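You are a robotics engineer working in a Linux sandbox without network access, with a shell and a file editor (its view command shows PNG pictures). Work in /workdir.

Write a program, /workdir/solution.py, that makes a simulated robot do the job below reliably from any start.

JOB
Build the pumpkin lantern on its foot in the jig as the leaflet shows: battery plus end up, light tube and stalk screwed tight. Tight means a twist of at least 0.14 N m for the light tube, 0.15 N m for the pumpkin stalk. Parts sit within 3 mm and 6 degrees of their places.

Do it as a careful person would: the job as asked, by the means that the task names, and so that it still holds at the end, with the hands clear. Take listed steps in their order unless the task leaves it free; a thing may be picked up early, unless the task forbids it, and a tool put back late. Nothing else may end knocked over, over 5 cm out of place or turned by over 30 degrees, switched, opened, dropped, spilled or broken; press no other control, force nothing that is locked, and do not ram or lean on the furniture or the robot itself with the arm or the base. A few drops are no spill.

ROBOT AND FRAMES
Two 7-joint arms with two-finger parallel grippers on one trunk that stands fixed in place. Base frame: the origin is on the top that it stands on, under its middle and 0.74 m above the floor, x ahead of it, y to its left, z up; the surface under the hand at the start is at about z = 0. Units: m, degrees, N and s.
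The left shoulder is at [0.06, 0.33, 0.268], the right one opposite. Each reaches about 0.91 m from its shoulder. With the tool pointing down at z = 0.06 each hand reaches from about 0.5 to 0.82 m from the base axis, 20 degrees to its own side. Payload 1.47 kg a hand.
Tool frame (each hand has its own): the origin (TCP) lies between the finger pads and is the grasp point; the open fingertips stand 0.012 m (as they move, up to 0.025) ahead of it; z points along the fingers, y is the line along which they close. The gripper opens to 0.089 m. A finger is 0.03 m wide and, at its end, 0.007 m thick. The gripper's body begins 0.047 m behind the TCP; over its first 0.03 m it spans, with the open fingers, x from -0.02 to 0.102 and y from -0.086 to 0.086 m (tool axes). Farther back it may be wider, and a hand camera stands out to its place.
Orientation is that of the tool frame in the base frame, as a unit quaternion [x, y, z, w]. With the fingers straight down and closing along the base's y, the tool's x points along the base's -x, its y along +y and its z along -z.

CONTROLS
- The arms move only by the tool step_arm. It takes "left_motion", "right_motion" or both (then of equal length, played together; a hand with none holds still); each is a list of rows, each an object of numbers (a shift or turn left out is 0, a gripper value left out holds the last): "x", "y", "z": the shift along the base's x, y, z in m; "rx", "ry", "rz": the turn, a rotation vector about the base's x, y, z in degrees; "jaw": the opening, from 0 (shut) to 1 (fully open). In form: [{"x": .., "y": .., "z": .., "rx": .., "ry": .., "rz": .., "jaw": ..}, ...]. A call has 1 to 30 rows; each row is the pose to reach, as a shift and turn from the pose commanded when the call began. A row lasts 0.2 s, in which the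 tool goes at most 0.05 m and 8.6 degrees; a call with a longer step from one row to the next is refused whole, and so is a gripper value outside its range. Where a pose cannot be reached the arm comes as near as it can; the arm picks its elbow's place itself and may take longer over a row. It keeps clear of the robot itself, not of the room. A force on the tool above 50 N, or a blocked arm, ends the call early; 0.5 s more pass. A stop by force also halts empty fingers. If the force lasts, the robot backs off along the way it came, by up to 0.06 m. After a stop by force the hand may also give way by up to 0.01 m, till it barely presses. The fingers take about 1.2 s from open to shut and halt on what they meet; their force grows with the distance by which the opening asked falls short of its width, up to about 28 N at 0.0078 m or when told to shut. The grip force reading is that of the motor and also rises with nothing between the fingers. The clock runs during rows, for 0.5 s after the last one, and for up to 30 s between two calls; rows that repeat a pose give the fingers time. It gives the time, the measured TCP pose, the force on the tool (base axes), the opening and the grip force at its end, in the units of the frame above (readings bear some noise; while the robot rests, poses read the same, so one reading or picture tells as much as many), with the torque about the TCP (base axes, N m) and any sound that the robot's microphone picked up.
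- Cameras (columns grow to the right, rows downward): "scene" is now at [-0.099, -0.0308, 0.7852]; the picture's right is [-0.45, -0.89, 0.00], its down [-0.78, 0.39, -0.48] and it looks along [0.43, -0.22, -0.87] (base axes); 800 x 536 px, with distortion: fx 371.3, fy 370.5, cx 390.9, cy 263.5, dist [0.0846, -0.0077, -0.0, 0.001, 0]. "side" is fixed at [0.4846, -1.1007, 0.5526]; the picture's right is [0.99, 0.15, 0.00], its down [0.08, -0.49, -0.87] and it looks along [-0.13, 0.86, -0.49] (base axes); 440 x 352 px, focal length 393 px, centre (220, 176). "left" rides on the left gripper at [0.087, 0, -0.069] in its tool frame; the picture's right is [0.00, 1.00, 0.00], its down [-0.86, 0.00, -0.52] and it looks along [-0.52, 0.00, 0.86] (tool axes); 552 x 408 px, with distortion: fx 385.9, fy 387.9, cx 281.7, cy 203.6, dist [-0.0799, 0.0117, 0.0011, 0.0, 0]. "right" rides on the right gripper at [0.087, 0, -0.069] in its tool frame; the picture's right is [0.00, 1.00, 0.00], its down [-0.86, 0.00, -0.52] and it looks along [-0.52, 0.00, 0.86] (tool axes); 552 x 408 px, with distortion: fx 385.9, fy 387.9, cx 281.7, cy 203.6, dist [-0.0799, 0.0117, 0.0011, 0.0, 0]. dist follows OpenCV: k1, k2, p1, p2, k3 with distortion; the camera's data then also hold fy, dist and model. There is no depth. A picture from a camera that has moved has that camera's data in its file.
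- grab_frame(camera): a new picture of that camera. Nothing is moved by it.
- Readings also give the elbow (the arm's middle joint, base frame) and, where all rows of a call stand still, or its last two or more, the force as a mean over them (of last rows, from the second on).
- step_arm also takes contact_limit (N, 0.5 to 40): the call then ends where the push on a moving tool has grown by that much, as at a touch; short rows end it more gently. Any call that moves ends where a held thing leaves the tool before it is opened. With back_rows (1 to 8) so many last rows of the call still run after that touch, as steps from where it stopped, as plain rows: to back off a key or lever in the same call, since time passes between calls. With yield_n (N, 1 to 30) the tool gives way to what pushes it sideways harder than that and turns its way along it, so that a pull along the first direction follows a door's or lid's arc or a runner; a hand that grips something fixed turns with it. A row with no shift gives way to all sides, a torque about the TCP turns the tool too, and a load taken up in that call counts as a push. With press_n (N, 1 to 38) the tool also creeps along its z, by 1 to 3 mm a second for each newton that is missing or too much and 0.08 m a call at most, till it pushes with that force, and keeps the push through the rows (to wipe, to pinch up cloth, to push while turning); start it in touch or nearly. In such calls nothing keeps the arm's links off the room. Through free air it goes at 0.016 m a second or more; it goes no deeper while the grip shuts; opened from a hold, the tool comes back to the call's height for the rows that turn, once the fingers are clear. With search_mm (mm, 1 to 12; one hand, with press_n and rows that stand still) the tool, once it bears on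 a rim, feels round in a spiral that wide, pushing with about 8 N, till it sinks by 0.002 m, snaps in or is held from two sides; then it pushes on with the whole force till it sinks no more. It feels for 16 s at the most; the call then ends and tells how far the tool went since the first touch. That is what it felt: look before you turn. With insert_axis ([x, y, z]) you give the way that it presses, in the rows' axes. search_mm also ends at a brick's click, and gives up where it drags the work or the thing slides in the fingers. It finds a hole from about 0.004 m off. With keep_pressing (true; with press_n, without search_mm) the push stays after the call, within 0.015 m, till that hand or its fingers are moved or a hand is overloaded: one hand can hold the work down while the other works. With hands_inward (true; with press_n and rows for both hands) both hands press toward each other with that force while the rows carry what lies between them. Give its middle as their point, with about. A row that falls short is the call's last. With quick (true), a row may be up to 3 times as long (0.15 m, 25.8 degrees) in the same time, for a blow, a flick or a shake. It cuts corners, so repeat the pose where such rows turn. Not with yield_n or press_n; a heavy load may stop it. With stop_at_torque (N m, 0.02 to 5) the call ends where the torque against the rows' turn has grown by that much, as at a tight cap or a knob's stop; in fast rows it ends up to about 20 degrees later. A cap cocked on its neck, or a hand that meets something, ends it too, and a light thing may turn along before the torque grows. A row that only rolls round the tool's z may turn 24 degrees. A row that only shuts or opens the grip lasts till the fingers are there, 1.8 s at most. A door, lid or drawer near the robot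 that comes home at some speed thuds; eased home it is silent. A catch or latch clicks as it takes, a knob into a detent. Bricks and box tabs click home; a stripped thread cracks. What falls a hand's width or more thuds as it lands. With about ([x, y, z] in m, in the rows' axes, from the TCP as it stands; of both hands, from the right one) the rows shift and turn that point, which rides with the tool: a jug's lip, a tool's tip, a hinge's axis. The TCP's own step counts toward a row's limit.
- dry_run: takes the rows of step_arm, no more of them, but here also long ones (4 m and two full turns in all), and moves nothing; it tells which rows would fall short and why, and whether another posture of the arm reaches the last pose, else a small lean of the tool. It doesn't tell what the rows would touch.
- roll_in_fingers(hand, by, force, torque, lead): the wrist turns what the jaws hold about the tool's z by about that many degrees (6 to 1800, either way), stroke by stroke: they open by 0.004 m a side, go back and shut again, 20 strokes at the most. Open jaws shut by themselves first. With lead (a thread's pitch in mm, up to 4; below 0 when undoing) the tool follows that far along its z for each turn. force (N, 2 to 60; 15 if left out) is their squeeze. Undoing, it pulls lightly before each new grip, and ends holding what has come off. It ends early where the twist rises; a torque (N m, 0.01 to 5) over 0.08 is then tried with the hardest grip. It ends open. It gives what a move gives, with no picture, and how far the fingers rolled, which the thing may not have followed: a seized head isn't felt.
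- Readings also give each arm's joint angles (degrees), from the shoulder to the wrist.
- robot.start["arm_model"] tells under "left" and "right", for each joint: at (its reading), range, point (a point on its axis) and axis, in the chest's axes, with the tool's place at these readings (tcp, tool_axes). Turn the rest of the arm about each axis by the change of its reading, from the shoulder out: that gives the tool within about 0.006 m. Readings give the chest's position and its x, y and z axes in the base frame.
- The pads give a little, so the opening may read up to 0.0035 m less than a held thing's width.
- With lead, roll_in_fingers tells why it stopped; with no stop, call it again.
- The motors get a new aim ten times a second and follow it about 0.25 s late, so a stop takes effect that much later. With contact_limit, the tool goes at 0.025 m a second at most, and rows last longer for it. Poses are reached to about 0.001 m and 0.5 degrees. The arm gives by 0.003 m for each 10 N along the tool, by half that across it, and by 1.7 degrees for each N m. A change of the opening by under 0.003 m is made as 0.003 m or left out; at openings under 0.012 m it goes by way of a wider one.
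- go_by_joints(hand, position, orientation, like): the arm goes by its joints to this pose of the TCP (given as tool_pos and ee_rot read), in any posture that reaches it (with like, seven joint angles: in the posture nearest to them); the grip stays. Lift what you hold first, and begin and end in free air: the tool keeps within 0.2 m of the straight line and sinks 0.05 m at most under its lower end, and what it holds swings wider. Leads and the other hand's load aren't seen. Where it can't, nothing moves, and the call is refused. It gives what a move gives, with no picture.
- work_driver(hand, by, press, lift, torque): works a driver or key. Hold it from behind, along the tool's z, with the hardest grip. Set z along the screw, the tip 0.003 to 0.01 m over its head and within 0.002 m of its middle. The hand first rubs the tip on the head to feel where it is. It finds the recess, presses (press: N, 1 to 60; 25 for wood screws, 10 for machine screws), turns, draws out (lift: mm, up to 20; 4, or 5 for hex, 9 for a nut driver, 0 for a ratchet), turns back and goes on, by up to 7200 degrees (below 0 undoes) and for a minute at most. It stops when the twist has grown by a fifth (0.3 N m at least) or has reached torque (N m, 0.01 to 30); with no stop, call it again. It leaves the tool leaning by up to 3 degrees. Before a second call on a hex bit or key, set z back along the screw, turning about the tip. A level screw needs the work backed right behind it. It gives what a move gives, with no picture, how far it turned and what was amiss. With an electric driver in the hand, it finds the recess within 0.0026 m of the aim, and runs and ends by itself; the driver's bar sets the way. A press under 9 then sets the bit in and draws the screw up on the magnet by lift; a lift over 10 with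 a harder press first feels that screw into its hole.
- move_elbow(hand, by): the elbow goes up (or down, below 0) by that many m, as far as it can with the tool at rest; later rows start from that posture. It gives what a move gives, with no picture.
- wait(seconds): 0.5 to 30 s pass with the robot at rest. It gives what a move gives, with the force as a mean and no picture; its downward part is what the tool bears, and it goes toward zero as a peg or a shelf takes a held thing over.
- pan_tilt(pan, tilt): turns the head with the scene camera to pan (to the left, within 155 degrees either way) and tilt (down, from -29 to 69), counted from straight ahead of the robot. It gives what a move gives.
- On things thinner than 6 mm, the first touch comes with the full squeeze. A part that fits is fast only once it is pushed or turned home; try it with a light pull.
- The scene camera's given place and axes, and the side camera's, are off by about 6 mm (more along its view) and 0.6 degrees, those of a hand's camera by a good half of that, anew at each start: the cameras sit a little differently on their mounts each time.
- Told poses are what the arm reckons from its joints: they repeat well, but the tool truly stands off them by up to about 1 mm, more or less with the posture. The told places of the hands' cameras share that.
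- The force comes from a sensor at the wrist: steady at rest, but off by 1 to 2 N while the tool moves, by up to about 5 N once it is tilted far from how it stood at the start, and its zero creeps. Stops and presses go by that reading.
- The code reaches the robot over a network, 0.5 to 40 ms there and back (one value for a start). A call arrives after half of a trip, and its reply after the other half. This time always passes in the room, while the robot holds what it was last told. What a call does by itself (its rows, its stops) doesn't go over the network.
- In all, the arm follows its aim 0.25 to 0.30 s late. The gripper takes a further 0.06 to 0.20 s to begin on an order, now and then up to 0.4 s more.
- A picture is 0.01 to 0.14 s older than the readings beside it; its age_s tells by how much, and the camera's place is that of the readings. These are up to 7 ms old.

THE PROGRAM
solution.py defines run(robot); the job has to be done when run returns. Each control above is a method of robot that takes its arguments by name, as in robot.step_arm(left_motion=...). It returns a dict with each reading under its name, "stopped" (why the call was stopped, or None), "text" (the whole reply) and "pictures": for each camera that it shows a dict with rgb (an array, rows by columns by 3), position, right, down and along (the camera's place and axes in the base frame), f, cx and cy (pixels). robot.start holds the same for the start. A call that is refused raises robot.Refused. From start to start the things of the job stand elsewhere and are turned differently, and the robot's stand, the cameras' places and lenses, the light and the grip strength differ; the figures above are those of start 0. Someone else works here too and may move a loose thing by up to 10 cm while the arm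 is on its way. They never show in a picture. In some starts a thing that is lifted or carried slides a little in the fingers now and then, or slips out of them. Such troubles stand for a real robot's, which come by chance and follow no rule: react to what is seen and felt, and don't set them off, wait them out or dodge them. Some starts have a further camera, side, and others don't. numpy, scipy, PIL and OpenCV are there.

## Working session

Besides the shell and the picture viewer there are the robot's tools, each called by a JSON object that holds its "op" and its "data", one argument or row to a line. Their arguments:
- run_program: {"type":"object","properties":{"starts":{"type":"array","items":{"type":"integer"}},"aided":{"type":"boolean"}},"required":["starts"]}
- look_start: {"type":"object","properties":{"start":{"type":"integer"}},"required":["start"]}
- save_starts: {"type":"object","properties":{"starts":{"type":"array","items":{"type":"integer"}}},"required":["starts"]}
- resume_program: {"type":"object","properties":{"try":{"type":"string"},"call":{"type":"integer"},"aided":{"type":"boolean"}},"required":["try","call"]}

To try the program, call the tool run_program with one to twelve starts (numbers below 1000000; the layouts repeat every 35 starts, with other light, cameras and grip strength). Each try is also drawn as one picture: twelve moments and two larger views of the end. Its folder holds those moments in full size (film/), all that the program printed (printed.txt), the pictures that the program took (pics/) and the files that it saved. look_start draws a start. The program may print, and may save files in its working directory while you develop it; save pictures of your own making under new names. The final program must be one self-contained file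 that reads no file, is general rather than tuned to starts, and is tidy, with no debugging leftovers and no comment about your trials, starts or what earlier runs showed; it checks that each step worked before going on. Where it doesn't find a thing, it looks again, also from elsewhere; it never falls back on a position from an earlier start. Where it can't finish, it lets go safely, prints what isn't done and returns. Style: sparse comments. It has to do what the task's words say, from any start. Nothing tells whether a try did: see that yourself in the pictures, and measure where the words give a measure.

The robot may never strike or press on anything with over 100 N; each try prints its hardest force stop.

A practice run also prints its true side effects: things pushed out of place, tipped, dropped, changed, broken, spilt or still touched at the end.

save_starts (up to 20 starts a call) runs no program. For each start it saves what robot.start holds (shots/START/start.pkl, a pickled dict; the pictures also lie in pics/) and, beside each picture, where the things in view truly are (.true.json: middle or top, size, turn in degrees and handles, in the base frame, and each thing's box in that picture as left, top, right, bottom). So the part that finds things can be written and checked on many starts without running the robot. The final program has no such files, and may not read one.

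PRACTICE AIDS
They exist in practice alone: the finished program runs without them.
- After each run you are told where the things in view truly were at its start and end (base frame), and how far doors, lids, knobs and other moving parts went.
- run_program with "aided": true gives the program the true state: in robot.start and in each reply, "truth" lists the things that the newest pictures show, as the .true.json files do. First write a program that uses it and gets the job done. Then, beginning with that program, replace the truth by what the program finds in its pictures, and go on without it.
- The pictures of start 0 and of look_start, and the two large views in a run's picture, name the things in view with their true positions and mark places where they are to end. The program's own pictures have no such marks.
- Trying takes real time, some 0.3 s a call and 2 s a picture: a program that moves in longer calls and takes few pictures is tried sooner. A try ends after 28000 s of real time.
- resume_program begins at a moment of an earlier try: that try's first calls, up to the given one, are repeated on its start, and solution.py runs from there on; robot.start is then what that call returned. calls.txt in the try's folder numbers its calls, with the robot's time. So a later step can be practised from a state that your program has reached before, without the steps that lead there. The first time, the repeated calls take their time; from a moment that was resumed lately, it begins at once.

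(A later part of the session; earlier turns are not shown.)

View /tmp/a.png

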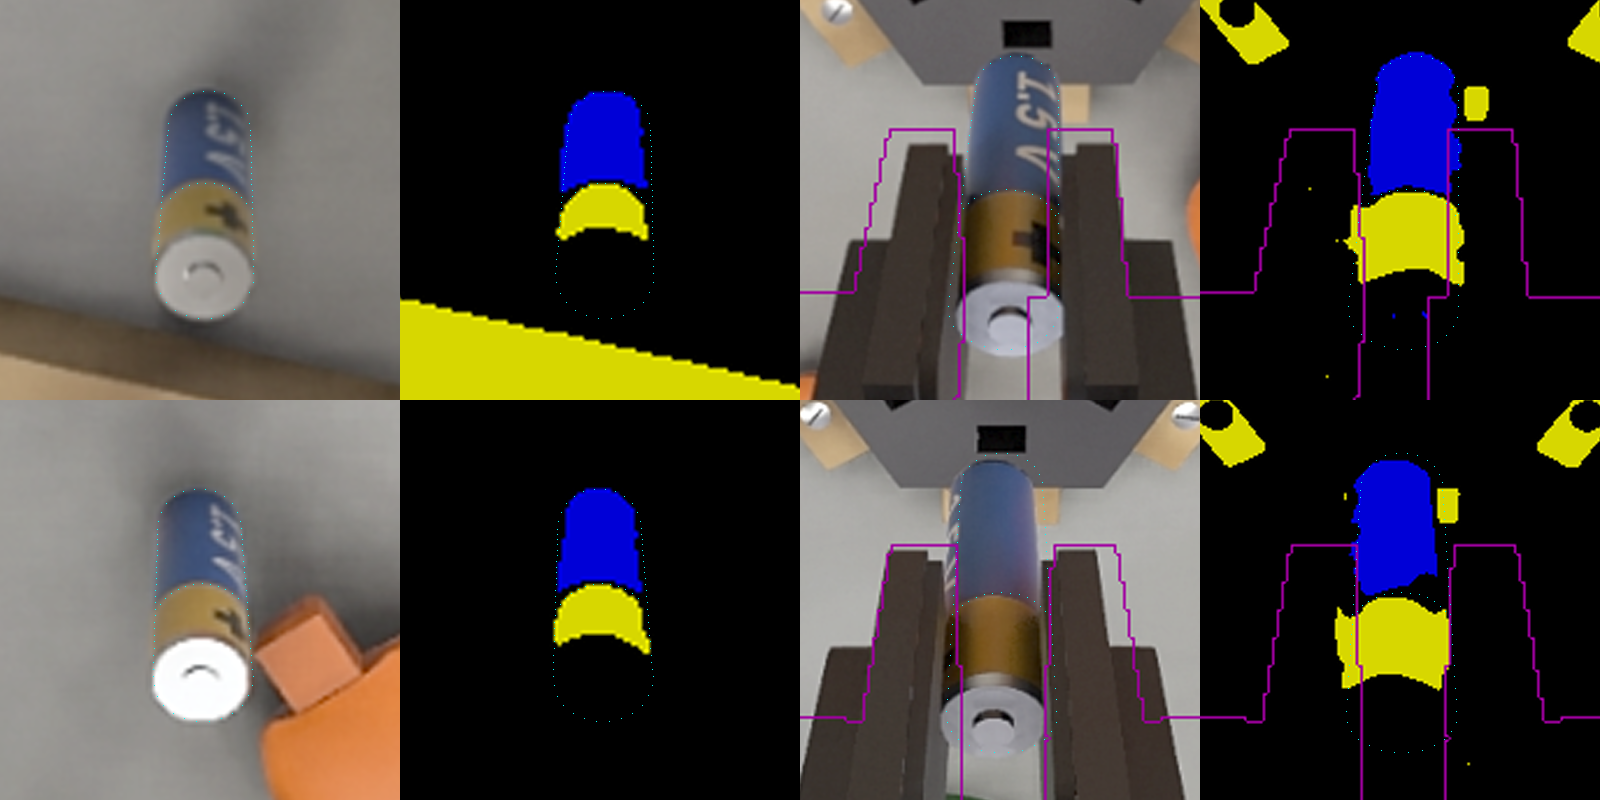

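```bash
cd /workdir/dev; wc -l *.py; ls /workdir; ls /workdir/tries 2>/dev/null | tail -30; nproc
```

```text
   130 a_geom.py
   271 b_arm.py
    16 build.py
   122 c_fit.py
   194 d_see.py
     9 data.py
    27 dbg_tail.py
     9 devkit.py
    32 drive.py
   233 e_parts.py
     9 ed.py
    20 ex.py
   186 f_rig.py
    58 fit_lobe.py
    61 fit_parts.py
    44 fit_rest.py
   221 g_scene.py
   412 h_hands.py
   223 i_job.py
     5 last.py
    11 mont.py
    41 off.py
    26 t_cal.py
    32 t_col.py
    19 t_det.py
    18 t_dim.py
    13 t_ik.py
    17 t_kin.py
    19 t_lf.py
    19 t_ov.py
    27 t_ov2.py
    17 t_plan.py
    12 t_scene.py
     6 truth.py
    15 v_dist.py
    17 v_log.py
    14 v_miss.py
    10 v_parts.py
  2615 total
dev
pics
runs
shots
solution.py
start0
tab.py
tab2.py
2
```

```bash
cd /workdir/dev; cat a_geom.py b_arm.py c_fit.py
```

```text
"""Builds the pumpkin lantern: battery, light tube, six lobes, crown, leaf, stalk."""
import cv2
import numpy as np
from scipy.interpolate import CubicSpline
from scipy.spatial import cKDTree
from scipy.spatial.transform import Rotation

LOG, NOW = [], [0.0]  # DBG
np.set_printoptions(precision=2, suppress=True, linewidth=200)  # DBG
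def log(*a): print(f"[{NOW[0]:.0f}]", *a, file=open("log.txt", "a"))  # DBG
HANDS = ("left", "right")
OTHER = {"left": "right", "right": "left"}
EX, EY, EZ = np.eye(3)
FAR = 9.0


# ---------------------------------------------------------------- geometry

def unit(v):
    v = np.asarray(v, float)
    return v / np.maximum(np.linalg.norm(v, axis=-1, keepdims=True), 1e-12)


def turn(axis, degrees):
    return Rotation.from_rotvec(unit(axis) * np.radians(degrees)).as_matrix()


def rotvec(R):
    return Rotation.from_matrix(R).as_rotvec()


def frame(p=(0, 0, 0), R=np.eye(3)):
    T = np.eye(4)
    T[:3, :3], T[:3, 3] = R, p
    return T


def inv(T):
    return frame(-T[:3, :3].T @ T[:3, 3], T[:3, :3].T)


def apply(T, points):
    return np.asarray(points, float) @ T[:3, :3].T + T[:3, 3]


def shifted(T, by):
    return frame(T[:3, 3] + by, T[:3, :3])


def twist(d):
    return frame(d[:3], Rotation.from_rotvec(d[3:]).as_matrix())


def axes(z, x):
    """The rotation with this z axis and its x axis nearest to x."""
    z = unit(z)
    x = unit(x - z * (z @ x))
    return np.column_stack([x, np.cross(z, x), z])


def heading(degrees):
    return np.array([np.cos(np.radians(degrees)), np.sin(np.radians(degrees)), 0.0])


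def bearing(v):
    return np.degrees(np.arctan2(v[1], v[0]))


def angle(a, b):
    return np.degrees(np.arccos(np.clip(unit(a) @ unit(b), -1, 1)))


def wrap(degrees, period=360.0):
    return (degrees + period / 2) % period - period / 2


def gap(A, B):
    """Distance in m and angle in degrees between two poses."""
    return np.linalg.norm(A[:3, 3] - B[:3, 3]), np.degrees(np.linalg.norm(rotvec(A[:3, :3].T @ B[:3, :3])))


def blend(A, B, s):
    part = Rotation.from_rotvec(s * rotvec(B[:3, :3] @ A[:3, :3].T)).as_matrix()
    return frame(A[:3, 3] + s * (B[:3, 3] - A[:3, 3]), part @ A[:3, :3])


class Picture:
    """A camera picture with its pose. Depth is the distance to the known things that may hide a part."""

    def __init__(self, data):
        self.rgb = np.ascontiguousarray(data["rgb"])
        self.hand = self.tool = self.tone = None
        along = np.asarray(data["along"], float)
        self.told = frame(data["position"], axes(along, np.asarray(data["right"], float)))
        self.pose = self.told
        self.focal = np.array([data["f"], data.get("fy", data["f"])])
        self.centre = np.array([data["cx"], data["cy"]])
        self.dist = np.array(data.get("dist", np.zeros(5)), float)
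        self.size = np.array(self.rgb.shape[1::-1])
        self.depth = np.full(self.rgb.shape[:2], FAR, np.float32)
        self.cache = {}

    @property
    def hidden(self):
        return (self.depth < FAR).astype(np.uint8)

    def lens(self, local):
        xy = local[..., :2] / np.maximum(local[..., 2:], 1e-3)
        k1, k2, p1, p2, k3 = self.dist
        x, y = xy[..., 0], xy[..., 1]
        r2 = np.minimum(x * x + y * y, 3.0)
        radial = 1 + r2 * (k1 + r2 * (k2 + r2 * k3))
        bent = np.stack([x * radial + 2 * p1 * x * y + p2 * (r2 + 2 * x * x),
                         y * radial + p1 * (r2 + 2 * y * y) + 2 * p2 * x * y], -1)
        return bent * self.focal + self.centre - 0.5

    def project(self, points):
        return self.lens(apply(inv(self.pose), points))

    def rays(self, pixels):
        K = np.array([[self.focal[0], 0, self.centre[0] - 0.5], [0, self.focal[1], self.centre[1] - 0.5], [0, 0, 1]])
        xy = cv2.undistortPoints(np.asarray(pixels, float).reshape(-1, 1, 2), K, self.dist)[:, 0]
        return unit(np.column_stack([xy, np.ones(len(xy))]) @ self.pose[:3, :3].T)

    def on_plane(self, pixels, z):
        d = self.rays(pixels)
        return self.pose[:3, 3] + d * ((z - self.pose[2, 3]) / np.minimum(d[:, 2:], -1e-3))

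    def inside(self, pixels, margin=0):
        return np.all((pixels >= margin) & (pixels <= self.size - 1 - margin), axis=-1)
from a_geom import *
#<<<


# ---------------------------------------------------------------- arm model

# Spheres round the links: link, centre from the shoulder with the arm straight up, radius.
LINK_SPHERES = np.array([
    [0, 0, 0, -0.245, 0.066], [0, 0, 0, -0.18, 0.056], [0, 0, 0, -0.12, 0.056],
    [1, 0, 0, -0.06, 0.058], [1, 0, 0.005, 0, 0.066],
    [2, 0, 0.075, 0, 0.066], [2, 0, 0.07, 0.06, 0.06], [2, 0, 0.035, 0.12, 0.06], [2, 0, 0, 0.18, 0.054],
    [3, 0.015, 0, 0.235, 0.054], [3, 0.0525, 0, 0.293, 0.06],
    [4, 0.0525, -0.07, 0.293, 0.058], [4, 0.01, -0.06, 0.33, 0.056], [4, -0.025, -0.035, 0.37, 0.056],
    [4, -0.025, 0, 0.39, 0.052], [4, -0.025, 0, 0.44, 0.048],
    [5, -0.025, 0, 0.49, 0.048], [5, -0.025, -0.025, 0.54, 0.048], [5, -0.025, -0.045, 0.59, 0.044],
    [5, -0.025, -0.045, 0.6355, 0.046],
    [6, -0.025, 0.01, 0.6355, 0.048], [6, -0.065, 0, 0.645, 0.046], [6, -0.101, 0, 0.62, 0.048],
    [6, -0.101, 0, 0.675, 0.046]])
OPEN = 0.089


def finger_reach(width):
    """How far the fingertips stand ahead of the TCP at this opening."""
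    return np.sqrt(0.055 ** 2 - (width / 2 - 0.009) ** 2) - 0.030


def hand_boxes(width):
    """Lower and upper corners of boxes round the gripper in the tool frame; the fingertips come first."""
    tip, half = finger_reach(width), width / 2
    side = [([-0.015, half, tip - 0.03], [0.015, half + 0.0075, tip]),
            ([-0.017, half - 0.002, tip - 0.068], [0.017, half + 0.021, tip - 0.03]),
            ([-0.012, 0.02, -0.095], [0.012, 0.054 + 0.74 * half, tip - 0.062])]
    boxes = []
    for lo, hi in side:
        boxes += [(lo, hi), ([lo[0], -hi[1], lo[2]], [hi[0], -lo[1], hi[2]])]
    boxes += [([-0.027, -0.052, -0.10], [0.027, 0.052, -0.047]), ([-0.038, -0.052, -0.19], [0.038, 0.052, -0.10]),
              ([-0.058, -0.018, -0.123], [-0.03, 0.018, -0.083]), ([0.068, -0.016, -0.102], [0.104, 0.016, -0.066]),
              ([0.03, -0.01, -0.13], [0.075, 0.01, -0.09])]
    return np.array(boxes)


class Arm:
    """Forward and inverse kinematics, for many joint vectors (radians) at once."""

    def __init__(self, model, chest):
        points, spin = np.array(model["point"]) + chest, unit(model["axis"])
        T, self.points, self.spin = np.eye(4), [], []
        for p, a, at in zip(points, spin, model["at"]):
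            self.points.append(apply(T, p))
            self.spin.append(T[:3, :3] @ a)
            R = turn(a, -at)
            T = T @ frame(p - R @ p, R)
        self.points, self.spin = np.array(self.points), np.array(self.spin)
        self.rest = T @ frame(np.array(model["tcp"]) + chest, np.array(model["tool_axes"]).T)
        self.shoulder = self.points[0]
        self.low, self.high = np.radians(np.array(model["range"]) + [4, -4]).T
        self.cross = np.array([np.cross(np.eye(3), a) for a in self.spin])
        self.link = LINK_SPHERES[:, 0].astype(int)
        self.centres = LINK_SPHERES[:, 1:4] * [1, -np.sign(self.shoulder[1]), 1] + self.shoulder
        self.radii = LINK_SPHERES[:, 4]

    def links(self, q):
        s, c = np.sin(q)[..., None, None], np.cos(q)[..., None, None]
        R = np.eye(3) + s * self.cross + (1 - c) * (self.cross @ self.cross)
        step = np.zeros(q.shape + (4, 4))
        step[..., :3, :3], step[..., 3, 3] = R, 1
        step[..., :3, 3] = self.points - (R @ self.points[..., None])[..., 0]
        out = np.empty((len(q), 8, 4, 4))
        out[:, 0] = np.eye(4)
        for i in range(7):
            out[:, i + 1] = out[:, i] @ step[:, i]
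        return out

    def tool(self, q):
        return self.links(np.atleast_2d(q))[:, 7] @ self.rest

    def spheres(self, links):
        T = links[:, self.link]
        return (T[..., :3, :3] @ self.centres[..., None])[..., 0] + T[..., :3, 3]

    def jacobian(self, links):
        T = links[:, 7] @ self.rest
        R = links[:, :7, :3, :3]
        spin = (R @ self.spin[..., None])[..., 0]
        points = (R @ self.points[..., None])[..., 0] + links[:, :7, :3, 3]
        J = np.concatenate([np.cross(spin, T[:, None, :3, 3] - points), 0.3 * spin], 2)
        return T, J.transpose(0, 2, 1)

    def solve(self, goals, q, swivel=None, rounds=12):
        """Joints that reach the goals from q, and which of them do; swivel draws the third joint to a value."""
        q = np.array(q, float)
        for k in range(rounds + 1):
            T, J = self.jacobian(self.links(q))
            spin = Rotation.from_matrix(goals[:, :3, :3] @ T[:, :3, :3].transpose(0, 2, 1)).as_rotvec()
            error = np.hstack([goals[:, :3, 3] - T[:, :3, 3], 0.3 * spin])
            size = np.linalg.norm(error, axis=1)
            if k == rounds:
                return q, size < 5e-4
            drift = np.zeros_like(q)
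            if swivel is not None and k < rounds - 4:
                drift = 0.5 * (np.maximum(self.low + 0.3 - q, 0) - np.maximum(q - self.high + 0.3, 0))
                drift[:, 2] += 0.5 * np.clip(swivel - q[:, 2], -0.6, 0.6)
            error *= np.minimum(1, 0.2 / np.maximum(size, 1e-9))[:, None]
            damped = J @ J.transpose(0, 2, 1) + np.eye(6) * (1e-5 + 0.01 * np.minimum(size, 0.2))[:, None, None]
            step = J.transpose(0, 2, 1) @ np.linalg.solve(damped, error[..., None] - J @ drift[..., None])
            q += step[..., 0] + drift
            if swivel is not None:
                q[:, 4::2] = wrap(q[:, 4::2], 2 * np.pi)
            free = q[:, 6].copy()
            q = np.clip(q, self.low, self.high)
            if swivel is not None and k < rounds - 4:
                q[:, 6] = free

    def postures(self, goals):
        """Several postures for each goal: the joints, and the index of the goal that each reaches."""
        goals = np.asarray(goals)
        seeds = np.radians([[0, 0], [0, 100], [0, -100], [45, 0], [-45, 0], [90, 0], [-90, 0]])
        index = np.repeat(np.arange(len(goals)), len(seeds))
        swivel, roll = np.tile(seeds, (len(goals), 1)).T
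        goals = goals[index]
        wrist = goals[:, :3, 3] - 0.25 * goals[:, :3, 2] - self.shoulder
        q = np.tile(np.radians([0.0, 5, 0, 100, 0, 70, 0]), (len(goals), 1))
        q[:, 0] = np.arctan2(wrist[:, 1], wrist[:, 0]) * self.spin[0, 2] - 0.8 * swivel
        q[:, 2], q[:, 4] = swivel, roll
        left = self.tool(q)[:, :3, :3].transpose(0, 2, 1) @ goals[:, :3, :3]
        q[:, 6] = np.arctan2(left[:, 1, 0] - left[:, 0, 1], left[:, 0, 0] + left[:, 1, 1]) * self.spin[6, 2]
        q, good = self.solve(goals, q, swivel, 22)
        return q[good], index[good]

    def strain(self, q):
        """Low for upright postures far from joint limits and singularities."""
        ease = np.linalg.svd(self.jacobian(self.links(q))[1], compute_uv=False)[:, -1]
        limit = np.maximum(0.35 - np.minimum(q - self.low, self.high - q), 0) / 0.35
        return (0.35 * q[:, 2] ** 2 + 0.1 * q[:, 4] ** 2 + 1.5 * (limit ** 2).sum(1)
                + 4 * (np.maximum(0.09 - ease, 0) / 0.09) ** 2 + np.maximum(-q[:, 1] - 0.9, 0))


def box_points(lo, hi, step):
    """Points on the faces of a box."""
    ticks = [np.linspace(a, b, int(np.ceil((b - a) / step)) + 1) for a, b in zip(lo, hi)]
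    grid = np.stack(np.meshgrid(*ticks), -1).reshape(-1, 3)
    return grid[np.any(np.isclose(grid, lo) | np.isclose(grid, hi), axis=1)]


def box_corners(boxes):
    pick = np.array([[i, j, k] for i in (0, 1) for j in (0, 1) for k in (0, 1)])
    return boxes[:, pick, np.arange(3)]


def box_distance(points, boxes):
    out = np.full(len(points), np.inf)
    for lo, hi in boxes:
        d = np.maximum(lo - points, points - hi)
        out = np.minimum(out, np.sqrt((np.maximum(d, 0) ** 2).sum(1)) + np.minimum(d.max(1), 0))
    return out


def hand_points(width, step=0.012):
    return np.vstack([box_points(lo, hi, step) for lo, hi in hand_boxes(width)])


def mast_points():
    rings = [[r * np.cos(a), r * np.sin(a), z] for a in np.linspace(0, 2 * np.pi, 30)
             for r, z in ((0.054, 0.005), (0.054, 0.02), (0.054, 0.035), (0.04, 0.055), (0.035, 0.075))]
    pole = box_points([-0.02, -0.02, 0.11], [0.02, 0.02, 0.72], 0.02)
    pole[:, 0] -= (pole[:, 2] - 0.11) * 0.246
    return np.vstack([rings, box_points([-0.112, -0.028, 0.088], [0.077, 0.028, 0.115], 0.01), pole,
                      box_points([-0.21, -0.07, 0.72], [-0.04, 0.07, 0.9], 0.03)])


class Space:
    """What one arm has to keep clear of. Slack is the room left beyond the margins, in m."""

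    def __init__(self, arm, points, balls, walls, width, load=None, margin=0.02, floor=0.08):
        self.arm, self.points, self.balls, self.walls = arm, points, balls, walls
        self.tree = cKDTree(points)
        self.boxes, self.load, self.margin, self.floor = hand_boxes(width), load, margin, floor
        self.corners = box_corners(self.boxes).reshape(-1, 3)
        if load is not None:
            self.corners = np.vstack([self.corners, load])

    def near_hand(self, tools, points, radii):
        """Distance from the gripper to the nearest of these spheres, up to about 0.03 m."""
        middle = tools[:, :3, 3] - 0.075 * tools[:, :3, 2]
        square = (points ** 2).sum(1) - 2 * middle @ points.T + (middle ** 2).sum(1)[:, None]
        i, j = np.nonzero(square < (0.16 + radii) ** 2)
        local = np.einsum("nk,nkj->nj", points[j] - tools[i, :3, 3], tools[i, :3, :3])
        near = np.all(abs(local - [0.023, 0, -0.082]) < [0.111, 0.117, 0.138] + radii[j, None], axis=1)
        out = np.full(len(tools), 0.03)
        np.minimum.at(out, i[near], box_distance(local[near], self.boxes) - radii[j[near]])
        return out

    def hand_slack(self, tools):
        tools = np.asarray(tools)
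        corners = self.corners @ tools[:, :3, :3].transpose(0, 2, 1) + tools[:, None, :3, 3]
        slack = [self.near_hand(tools, self.points, np.zeros(len(self.points))) - self.margin,
                 self.near_hand(tools, self.balls[:, :3], self.balls[:, 3]) - 0.015,
                 corners[..., 2].min(1) - self.floor]
        slack += [(corners @ normal).min(1) - offset for normal, offset in self.walls]
        if self.load is not None:
            load = corners[:, -len(self.load):]
            slack.append(self.tree.query(load, distance_upper_bound=0.05)[0].min(1) - self.margin)
            slack.append((np.linalg.norm(load[:, :, None] - self.balls[:, :3], axis=3) - self.balls[:, 3]).min((1, 2)) - 0.01)
        return np.min(slack, axis=0)

    def slack(self, q):
        arm = self.arm
        links = arm.links(np.atleast_2d(q))
        tools, centres = links[:, 7] @ arm.rest, arm.spheres(links)
        moving, radii = centres[:, arm.link >= 2], arm.radii[arm.link >= 2]
        slack = [self.hand_slack(tools), (moving[..., 2] - radii).min(1) - 0.04,
                 (self.tree.query(moving, distance_upper_bound=0.12)[0] - radii).min(1) - 0.018,
                 (np.linalg.norm(moving[:, :, None] - self.balls[:, :3], axis=3)
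                  - radii[:, None] - self.balls[:, 3]).min((1, 2)) - 0.02]
        slack += [(moving @ normal - radii).min(1) - offset for normal, offset in self.walls]
        low, high = arm.link <= 2, arm.link >= 5
        slack.append((np.linalg.norm(centres[:, high, None] - centres[:, None, low], axis=3)
                      - arm.radii[high, None] - arm.radii[low]).min((1, 2)) - 0.008)
        own = arm.link <= 4
        local = (centres[:, own] - tools[:, None, :3, 3]) @ tools[:, :3, :3]
        reach = box_distance(local.reshape(-1, 3), self.boxes).reshape(len(tools), -1)
        if self.load is not None:
            reach = np.minimum(reach, np.linalg.norm(local[:, :, None] - self.load, axis=3).min(2))
        slack.append((reach - arm.radii[own]).min(1) - 0.012)
        return np.min(slack, axis=0)

    def route(self, start, goal, rng, plain=True):
        """Joint waypoints from start to goal, or None. Plain ways, straight or over the top, are tried first."""
        ends = self.slack(np.array([start, goal]))

        def free_part(a, b):
            q = np.linspace(a, b, int(np.abs(b - a).max() / 0.035) + 2)
            near = [np.abs(q - end).max(1) < 0.35 for end in (start, goal)]
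            allowed = np.minimum(near[0] * min(ends[0], 0), near[1] * min(ends[1], 0)) - 0.003
            bad = np.flatnonzero(self.slack(q) < allowed)
            return (True, b) if not len(bad) else (False, q[max(bad[0] - 2, 0)])

        def shortened(path):
            out, i = [], 0
            while i < len(path) - 1:
                i = next((j for j in range(len(path) - 1, i, -1) if free_part(path[i], path[j])[0]), None)
                if i is None:
                    return None
                out.append(path[i])
            return out

        for lift in (0, 0.06, 0.12, 0.2) if plain else ():
            q = np.linspace(start, goal, 3)
            tools = self.arm.tool(q)
            tools[:, 2, 3] = np.maximum(tools[:, 2, 3], tools[::2, 2, 3].min()) + lift
            path = shortened([start, *self.arm.solve(tools, q)[0], goal])
            if path:
                return path
        trees = [[[start]], [[goal]]]
        for k in range(300):
            this, that = trees[k % 2], trees[1 - k % 2]
            aim = start + rng.uniform(-0.1, 1.1) * (goal - start) + rng.normal(size=7) * (0.3 + k / 300)
            aim[1] -= 0.25
            aim = np.clip(aim, self.arm.low, self.arm.high)
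            way = min(this, key=lambda w: np.linalg.norm(w[-1] - aim))
            node = free_part(way[-1], aim)[1]
            if np.abs(node - way[-1]).max() < 0.05:
                continue
            this.append(way + [node])
            back = min(that, key=lambda w: np.linalg.norm(w[-1] - node))
            joined, last = free_part(back[-1], node)
            that.append(back + [last])
            if joined:
                path = (this[-1] + back[::-1])[::1 - 2 * (k % 2)]
                return shortened(path) or path[1:]
        return None
from b_arm import *
#<<<


# ---------------------------------------------------------------- fitting models to pictures

class Shape:
    """A solid made of lofts; each loft is a stack of convex rings (stations, points, 3)."""

    def __init__(self, lofts):
        self.vertices = np.vstack([loft.reshape(-1, 3) for loft in lofts])
        self.slices, faces, first = [], [], 0
        for loft in lofts:
            n, m = loft.shape[:2]
            index = first + np.arange(n * m).reshape(n, m)
            self.slices += [index[i:i + 2].ravel() for i in range(n - 1)]
            after = np.roll(index, -1, 1)
            faces += list(np.stack([index[:-1], after[:-1], after[1:], index[1:]], -1).reshape(-1, 4))
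            faces += [index[0, ::-1], index[-1]]
            first += n * m
        self.normals = unit([np.cross(self.vertices[f], self.vertices[np.roll(f, -1)]).sum(0) for f in faces])
        sides = {}
        for k, f in enumerate(faces):
            for a, b in zip(f, np.roll(f, -1)):
                sides.setdefault((min(a, b), max(a, b)), []).append(k)
        self.edges, self.sides = np.array(list(sides)), np.array(list(sides.values()))
        self.faces = faces

    def surface(self, step):
        """Points about a step apart on the surface, with their normals."""
        points, normals = [], []
        for face, normal in zip(self.faces, self.normals):
            corners = self.vertices[face]
            n = int(np.ptp(corners, axis=0).max() / step) + 1
            u, v = (g.reshape(-1, 1, 1) for g in np.meshgrid(*[(np.arange(n) + 0.5) / n] * 2))
            rim = corners + u * (np.roll(corners, -1, 0) - corners)
            points.append((rim + v ** 2 * (corners.mean(0) - rim)).reshape(-1, 3))
            normals.append(np.tile(normal, (len(points[-1]), 1)))
        points, normals = np.vstack(points), np.vstack(normals)
        keep = spread(points, step)
        return points[keep], normals[keep]

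    def mask(self, pic, T, scale=1):
        local = apply(inv(pic.pose) @ T, self.vertices)
        out = np.zeros(pic.size[::-1] * scale, np.uint8)
        if local[:, 2].min() > 0.01:
            px = np.round(((pic.lens(local) + 0.5) * scale - 0.5) * 16).astype(np.int32)
            for s in self.slices:
                cv2.fillConvexPoly(out, cv2.convexHull(px[s]), 1, shift=4)
        return out

    def outline(self, pic, T, step=0.002):
        """Points on the outer contour in the shape's frame, and their outward normals in the picture."""
        eye = apply(inv(T), pic.pose[:3, 3])
        a, b = self.vertices[self.edges].transpose(1, 0, 2)
        facing = np.einsum("esk,ek->es", self.normals[self.sides], eye - (a + b) / 2) > 0
        rim = np.flatnonzero(facing[:, 0] != facing[:, 1])
        count = np.maximum(1, np.round(np.linalg.norm(b - a, axis=1)[rim] / step)).astype(int)
        share = ((np.arange(count.sum()) - np.repeat(count.cumsum() - count, count) + 0.5) / np.repeat(count, count))[:, None]
        rim = np.repeat(rim, count)
        points = a[rim] + share * (b - a)[rim]
        px, normal = edge_normals(pic, T, points, (b - a)[rim])
        mask = self.mask(pic, T, 2)
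        ahead, behind = (sample(mask, (px + s * 1.2 * normal) * 2 + 0.5) > 0 for s in (1, -1))
        normal[ahead] *= -1
        keep = (ahead != behind) & pic.inside(px, 4)
        return points[keep], normal[keep]


def spread(points, step):
    """Indices of points that lie at least a step apart, the outermost first."""
    tree, free, keep = cKDTree(points), np.ones(len(points), bool), []
    for i in np.argsort(-np.linalg.norm(points - points.mean(0), axis=1)):
        if free[i]:
            keep.append(i)
            free[tree.query_ball_point(points[i], step)] = False
    return keep


def edge_normals(pic, T, points, along):
    px = pic.project(apply(T, points))
    tangent = unit(pic.project(apply(T, points + 1e-4 * unit(along))) - px)
    return px, tangent[:, ::-1] * [1, -1]


def sample(image, px):
    px = np.asarray(px, np.float32)
    flat = px.reshape(len(px), -1, 2)
    out = cv2.remap(image, flat[..., 0], flat[..., 1], cv2.INTER_LINEAR, borderMode=cv2.BORDER_REPLICATE)
    return out.reshape(px.shape[:-1] + image.shape[2:])


def find_edges(image, px, normal, reach):
    """Offsets along the normals to the strongest edge, and its strength.

    In a plain image only a falling edge counts; in a colour image any change does."""
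    t = np.arange(-reach - 1, reach + 1.01, 0.5)
    side = normal[:, None, ::-1] * [1, -1]
    line = px[:, None] + t[:, None] * normal[:, None]
    profile = sum(sample(image, line + s * side) for s in (-0.7, 0, 0.7)) / 3
    change = profile[:, :-2] - profile[:, 2:]
    change = np.linalg.norm(change, axis=2) if change.ndim == 3 else change
    t = t[1:-1]
    peak = (change[:, 1:-1] >= change[:, :-2]) & (change[:, 1:-1] >= change[:, 2:])
    best = np.argmax(peak * change[:, 1:-1] * (1 - 0.5 * (t[1:-1] / reach) ** 2), 1) + 1
    row = np.arange(len(px))
    left, mid, right = (change[row, best + k] for k in (-1, 0, 1))
    fine = np.clip(0.5 * (left - right) / np.minimum(left - 2 * mid + right, -1e-6), -0.5, 0.5)
    return t[best] + 0.5 * fine, mid * peak[row, best - 1]


def solve(residuals, sigma, offset, scale, rounds=4):
    """Robust Gauss-Newton on pixel residuals, with a prior that pulls offset + x to zero."""
    x, sigma = np.zeros(len(sigma)), np.asarray(sigma, float)
    r = residuals(x)
    J = np.column_stack([(residuals(d) - r) / 1e-5 for d in np.eye(len(x)) * 1e-5])
    for _ in range(rounds):
        e = r + J @ x
        w = 1 / (1 + (e / scale) ** 2) ** 2 / scale ** 2 / 4
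        H = J.T @ (J * w[:, None]) + np.diag(sigma ** -2)
        x = x - np.linalg.solve(H, J.T @ (w * e) + (offset + x) / sigma ** 2)
    return x, r + J @ x, H
```

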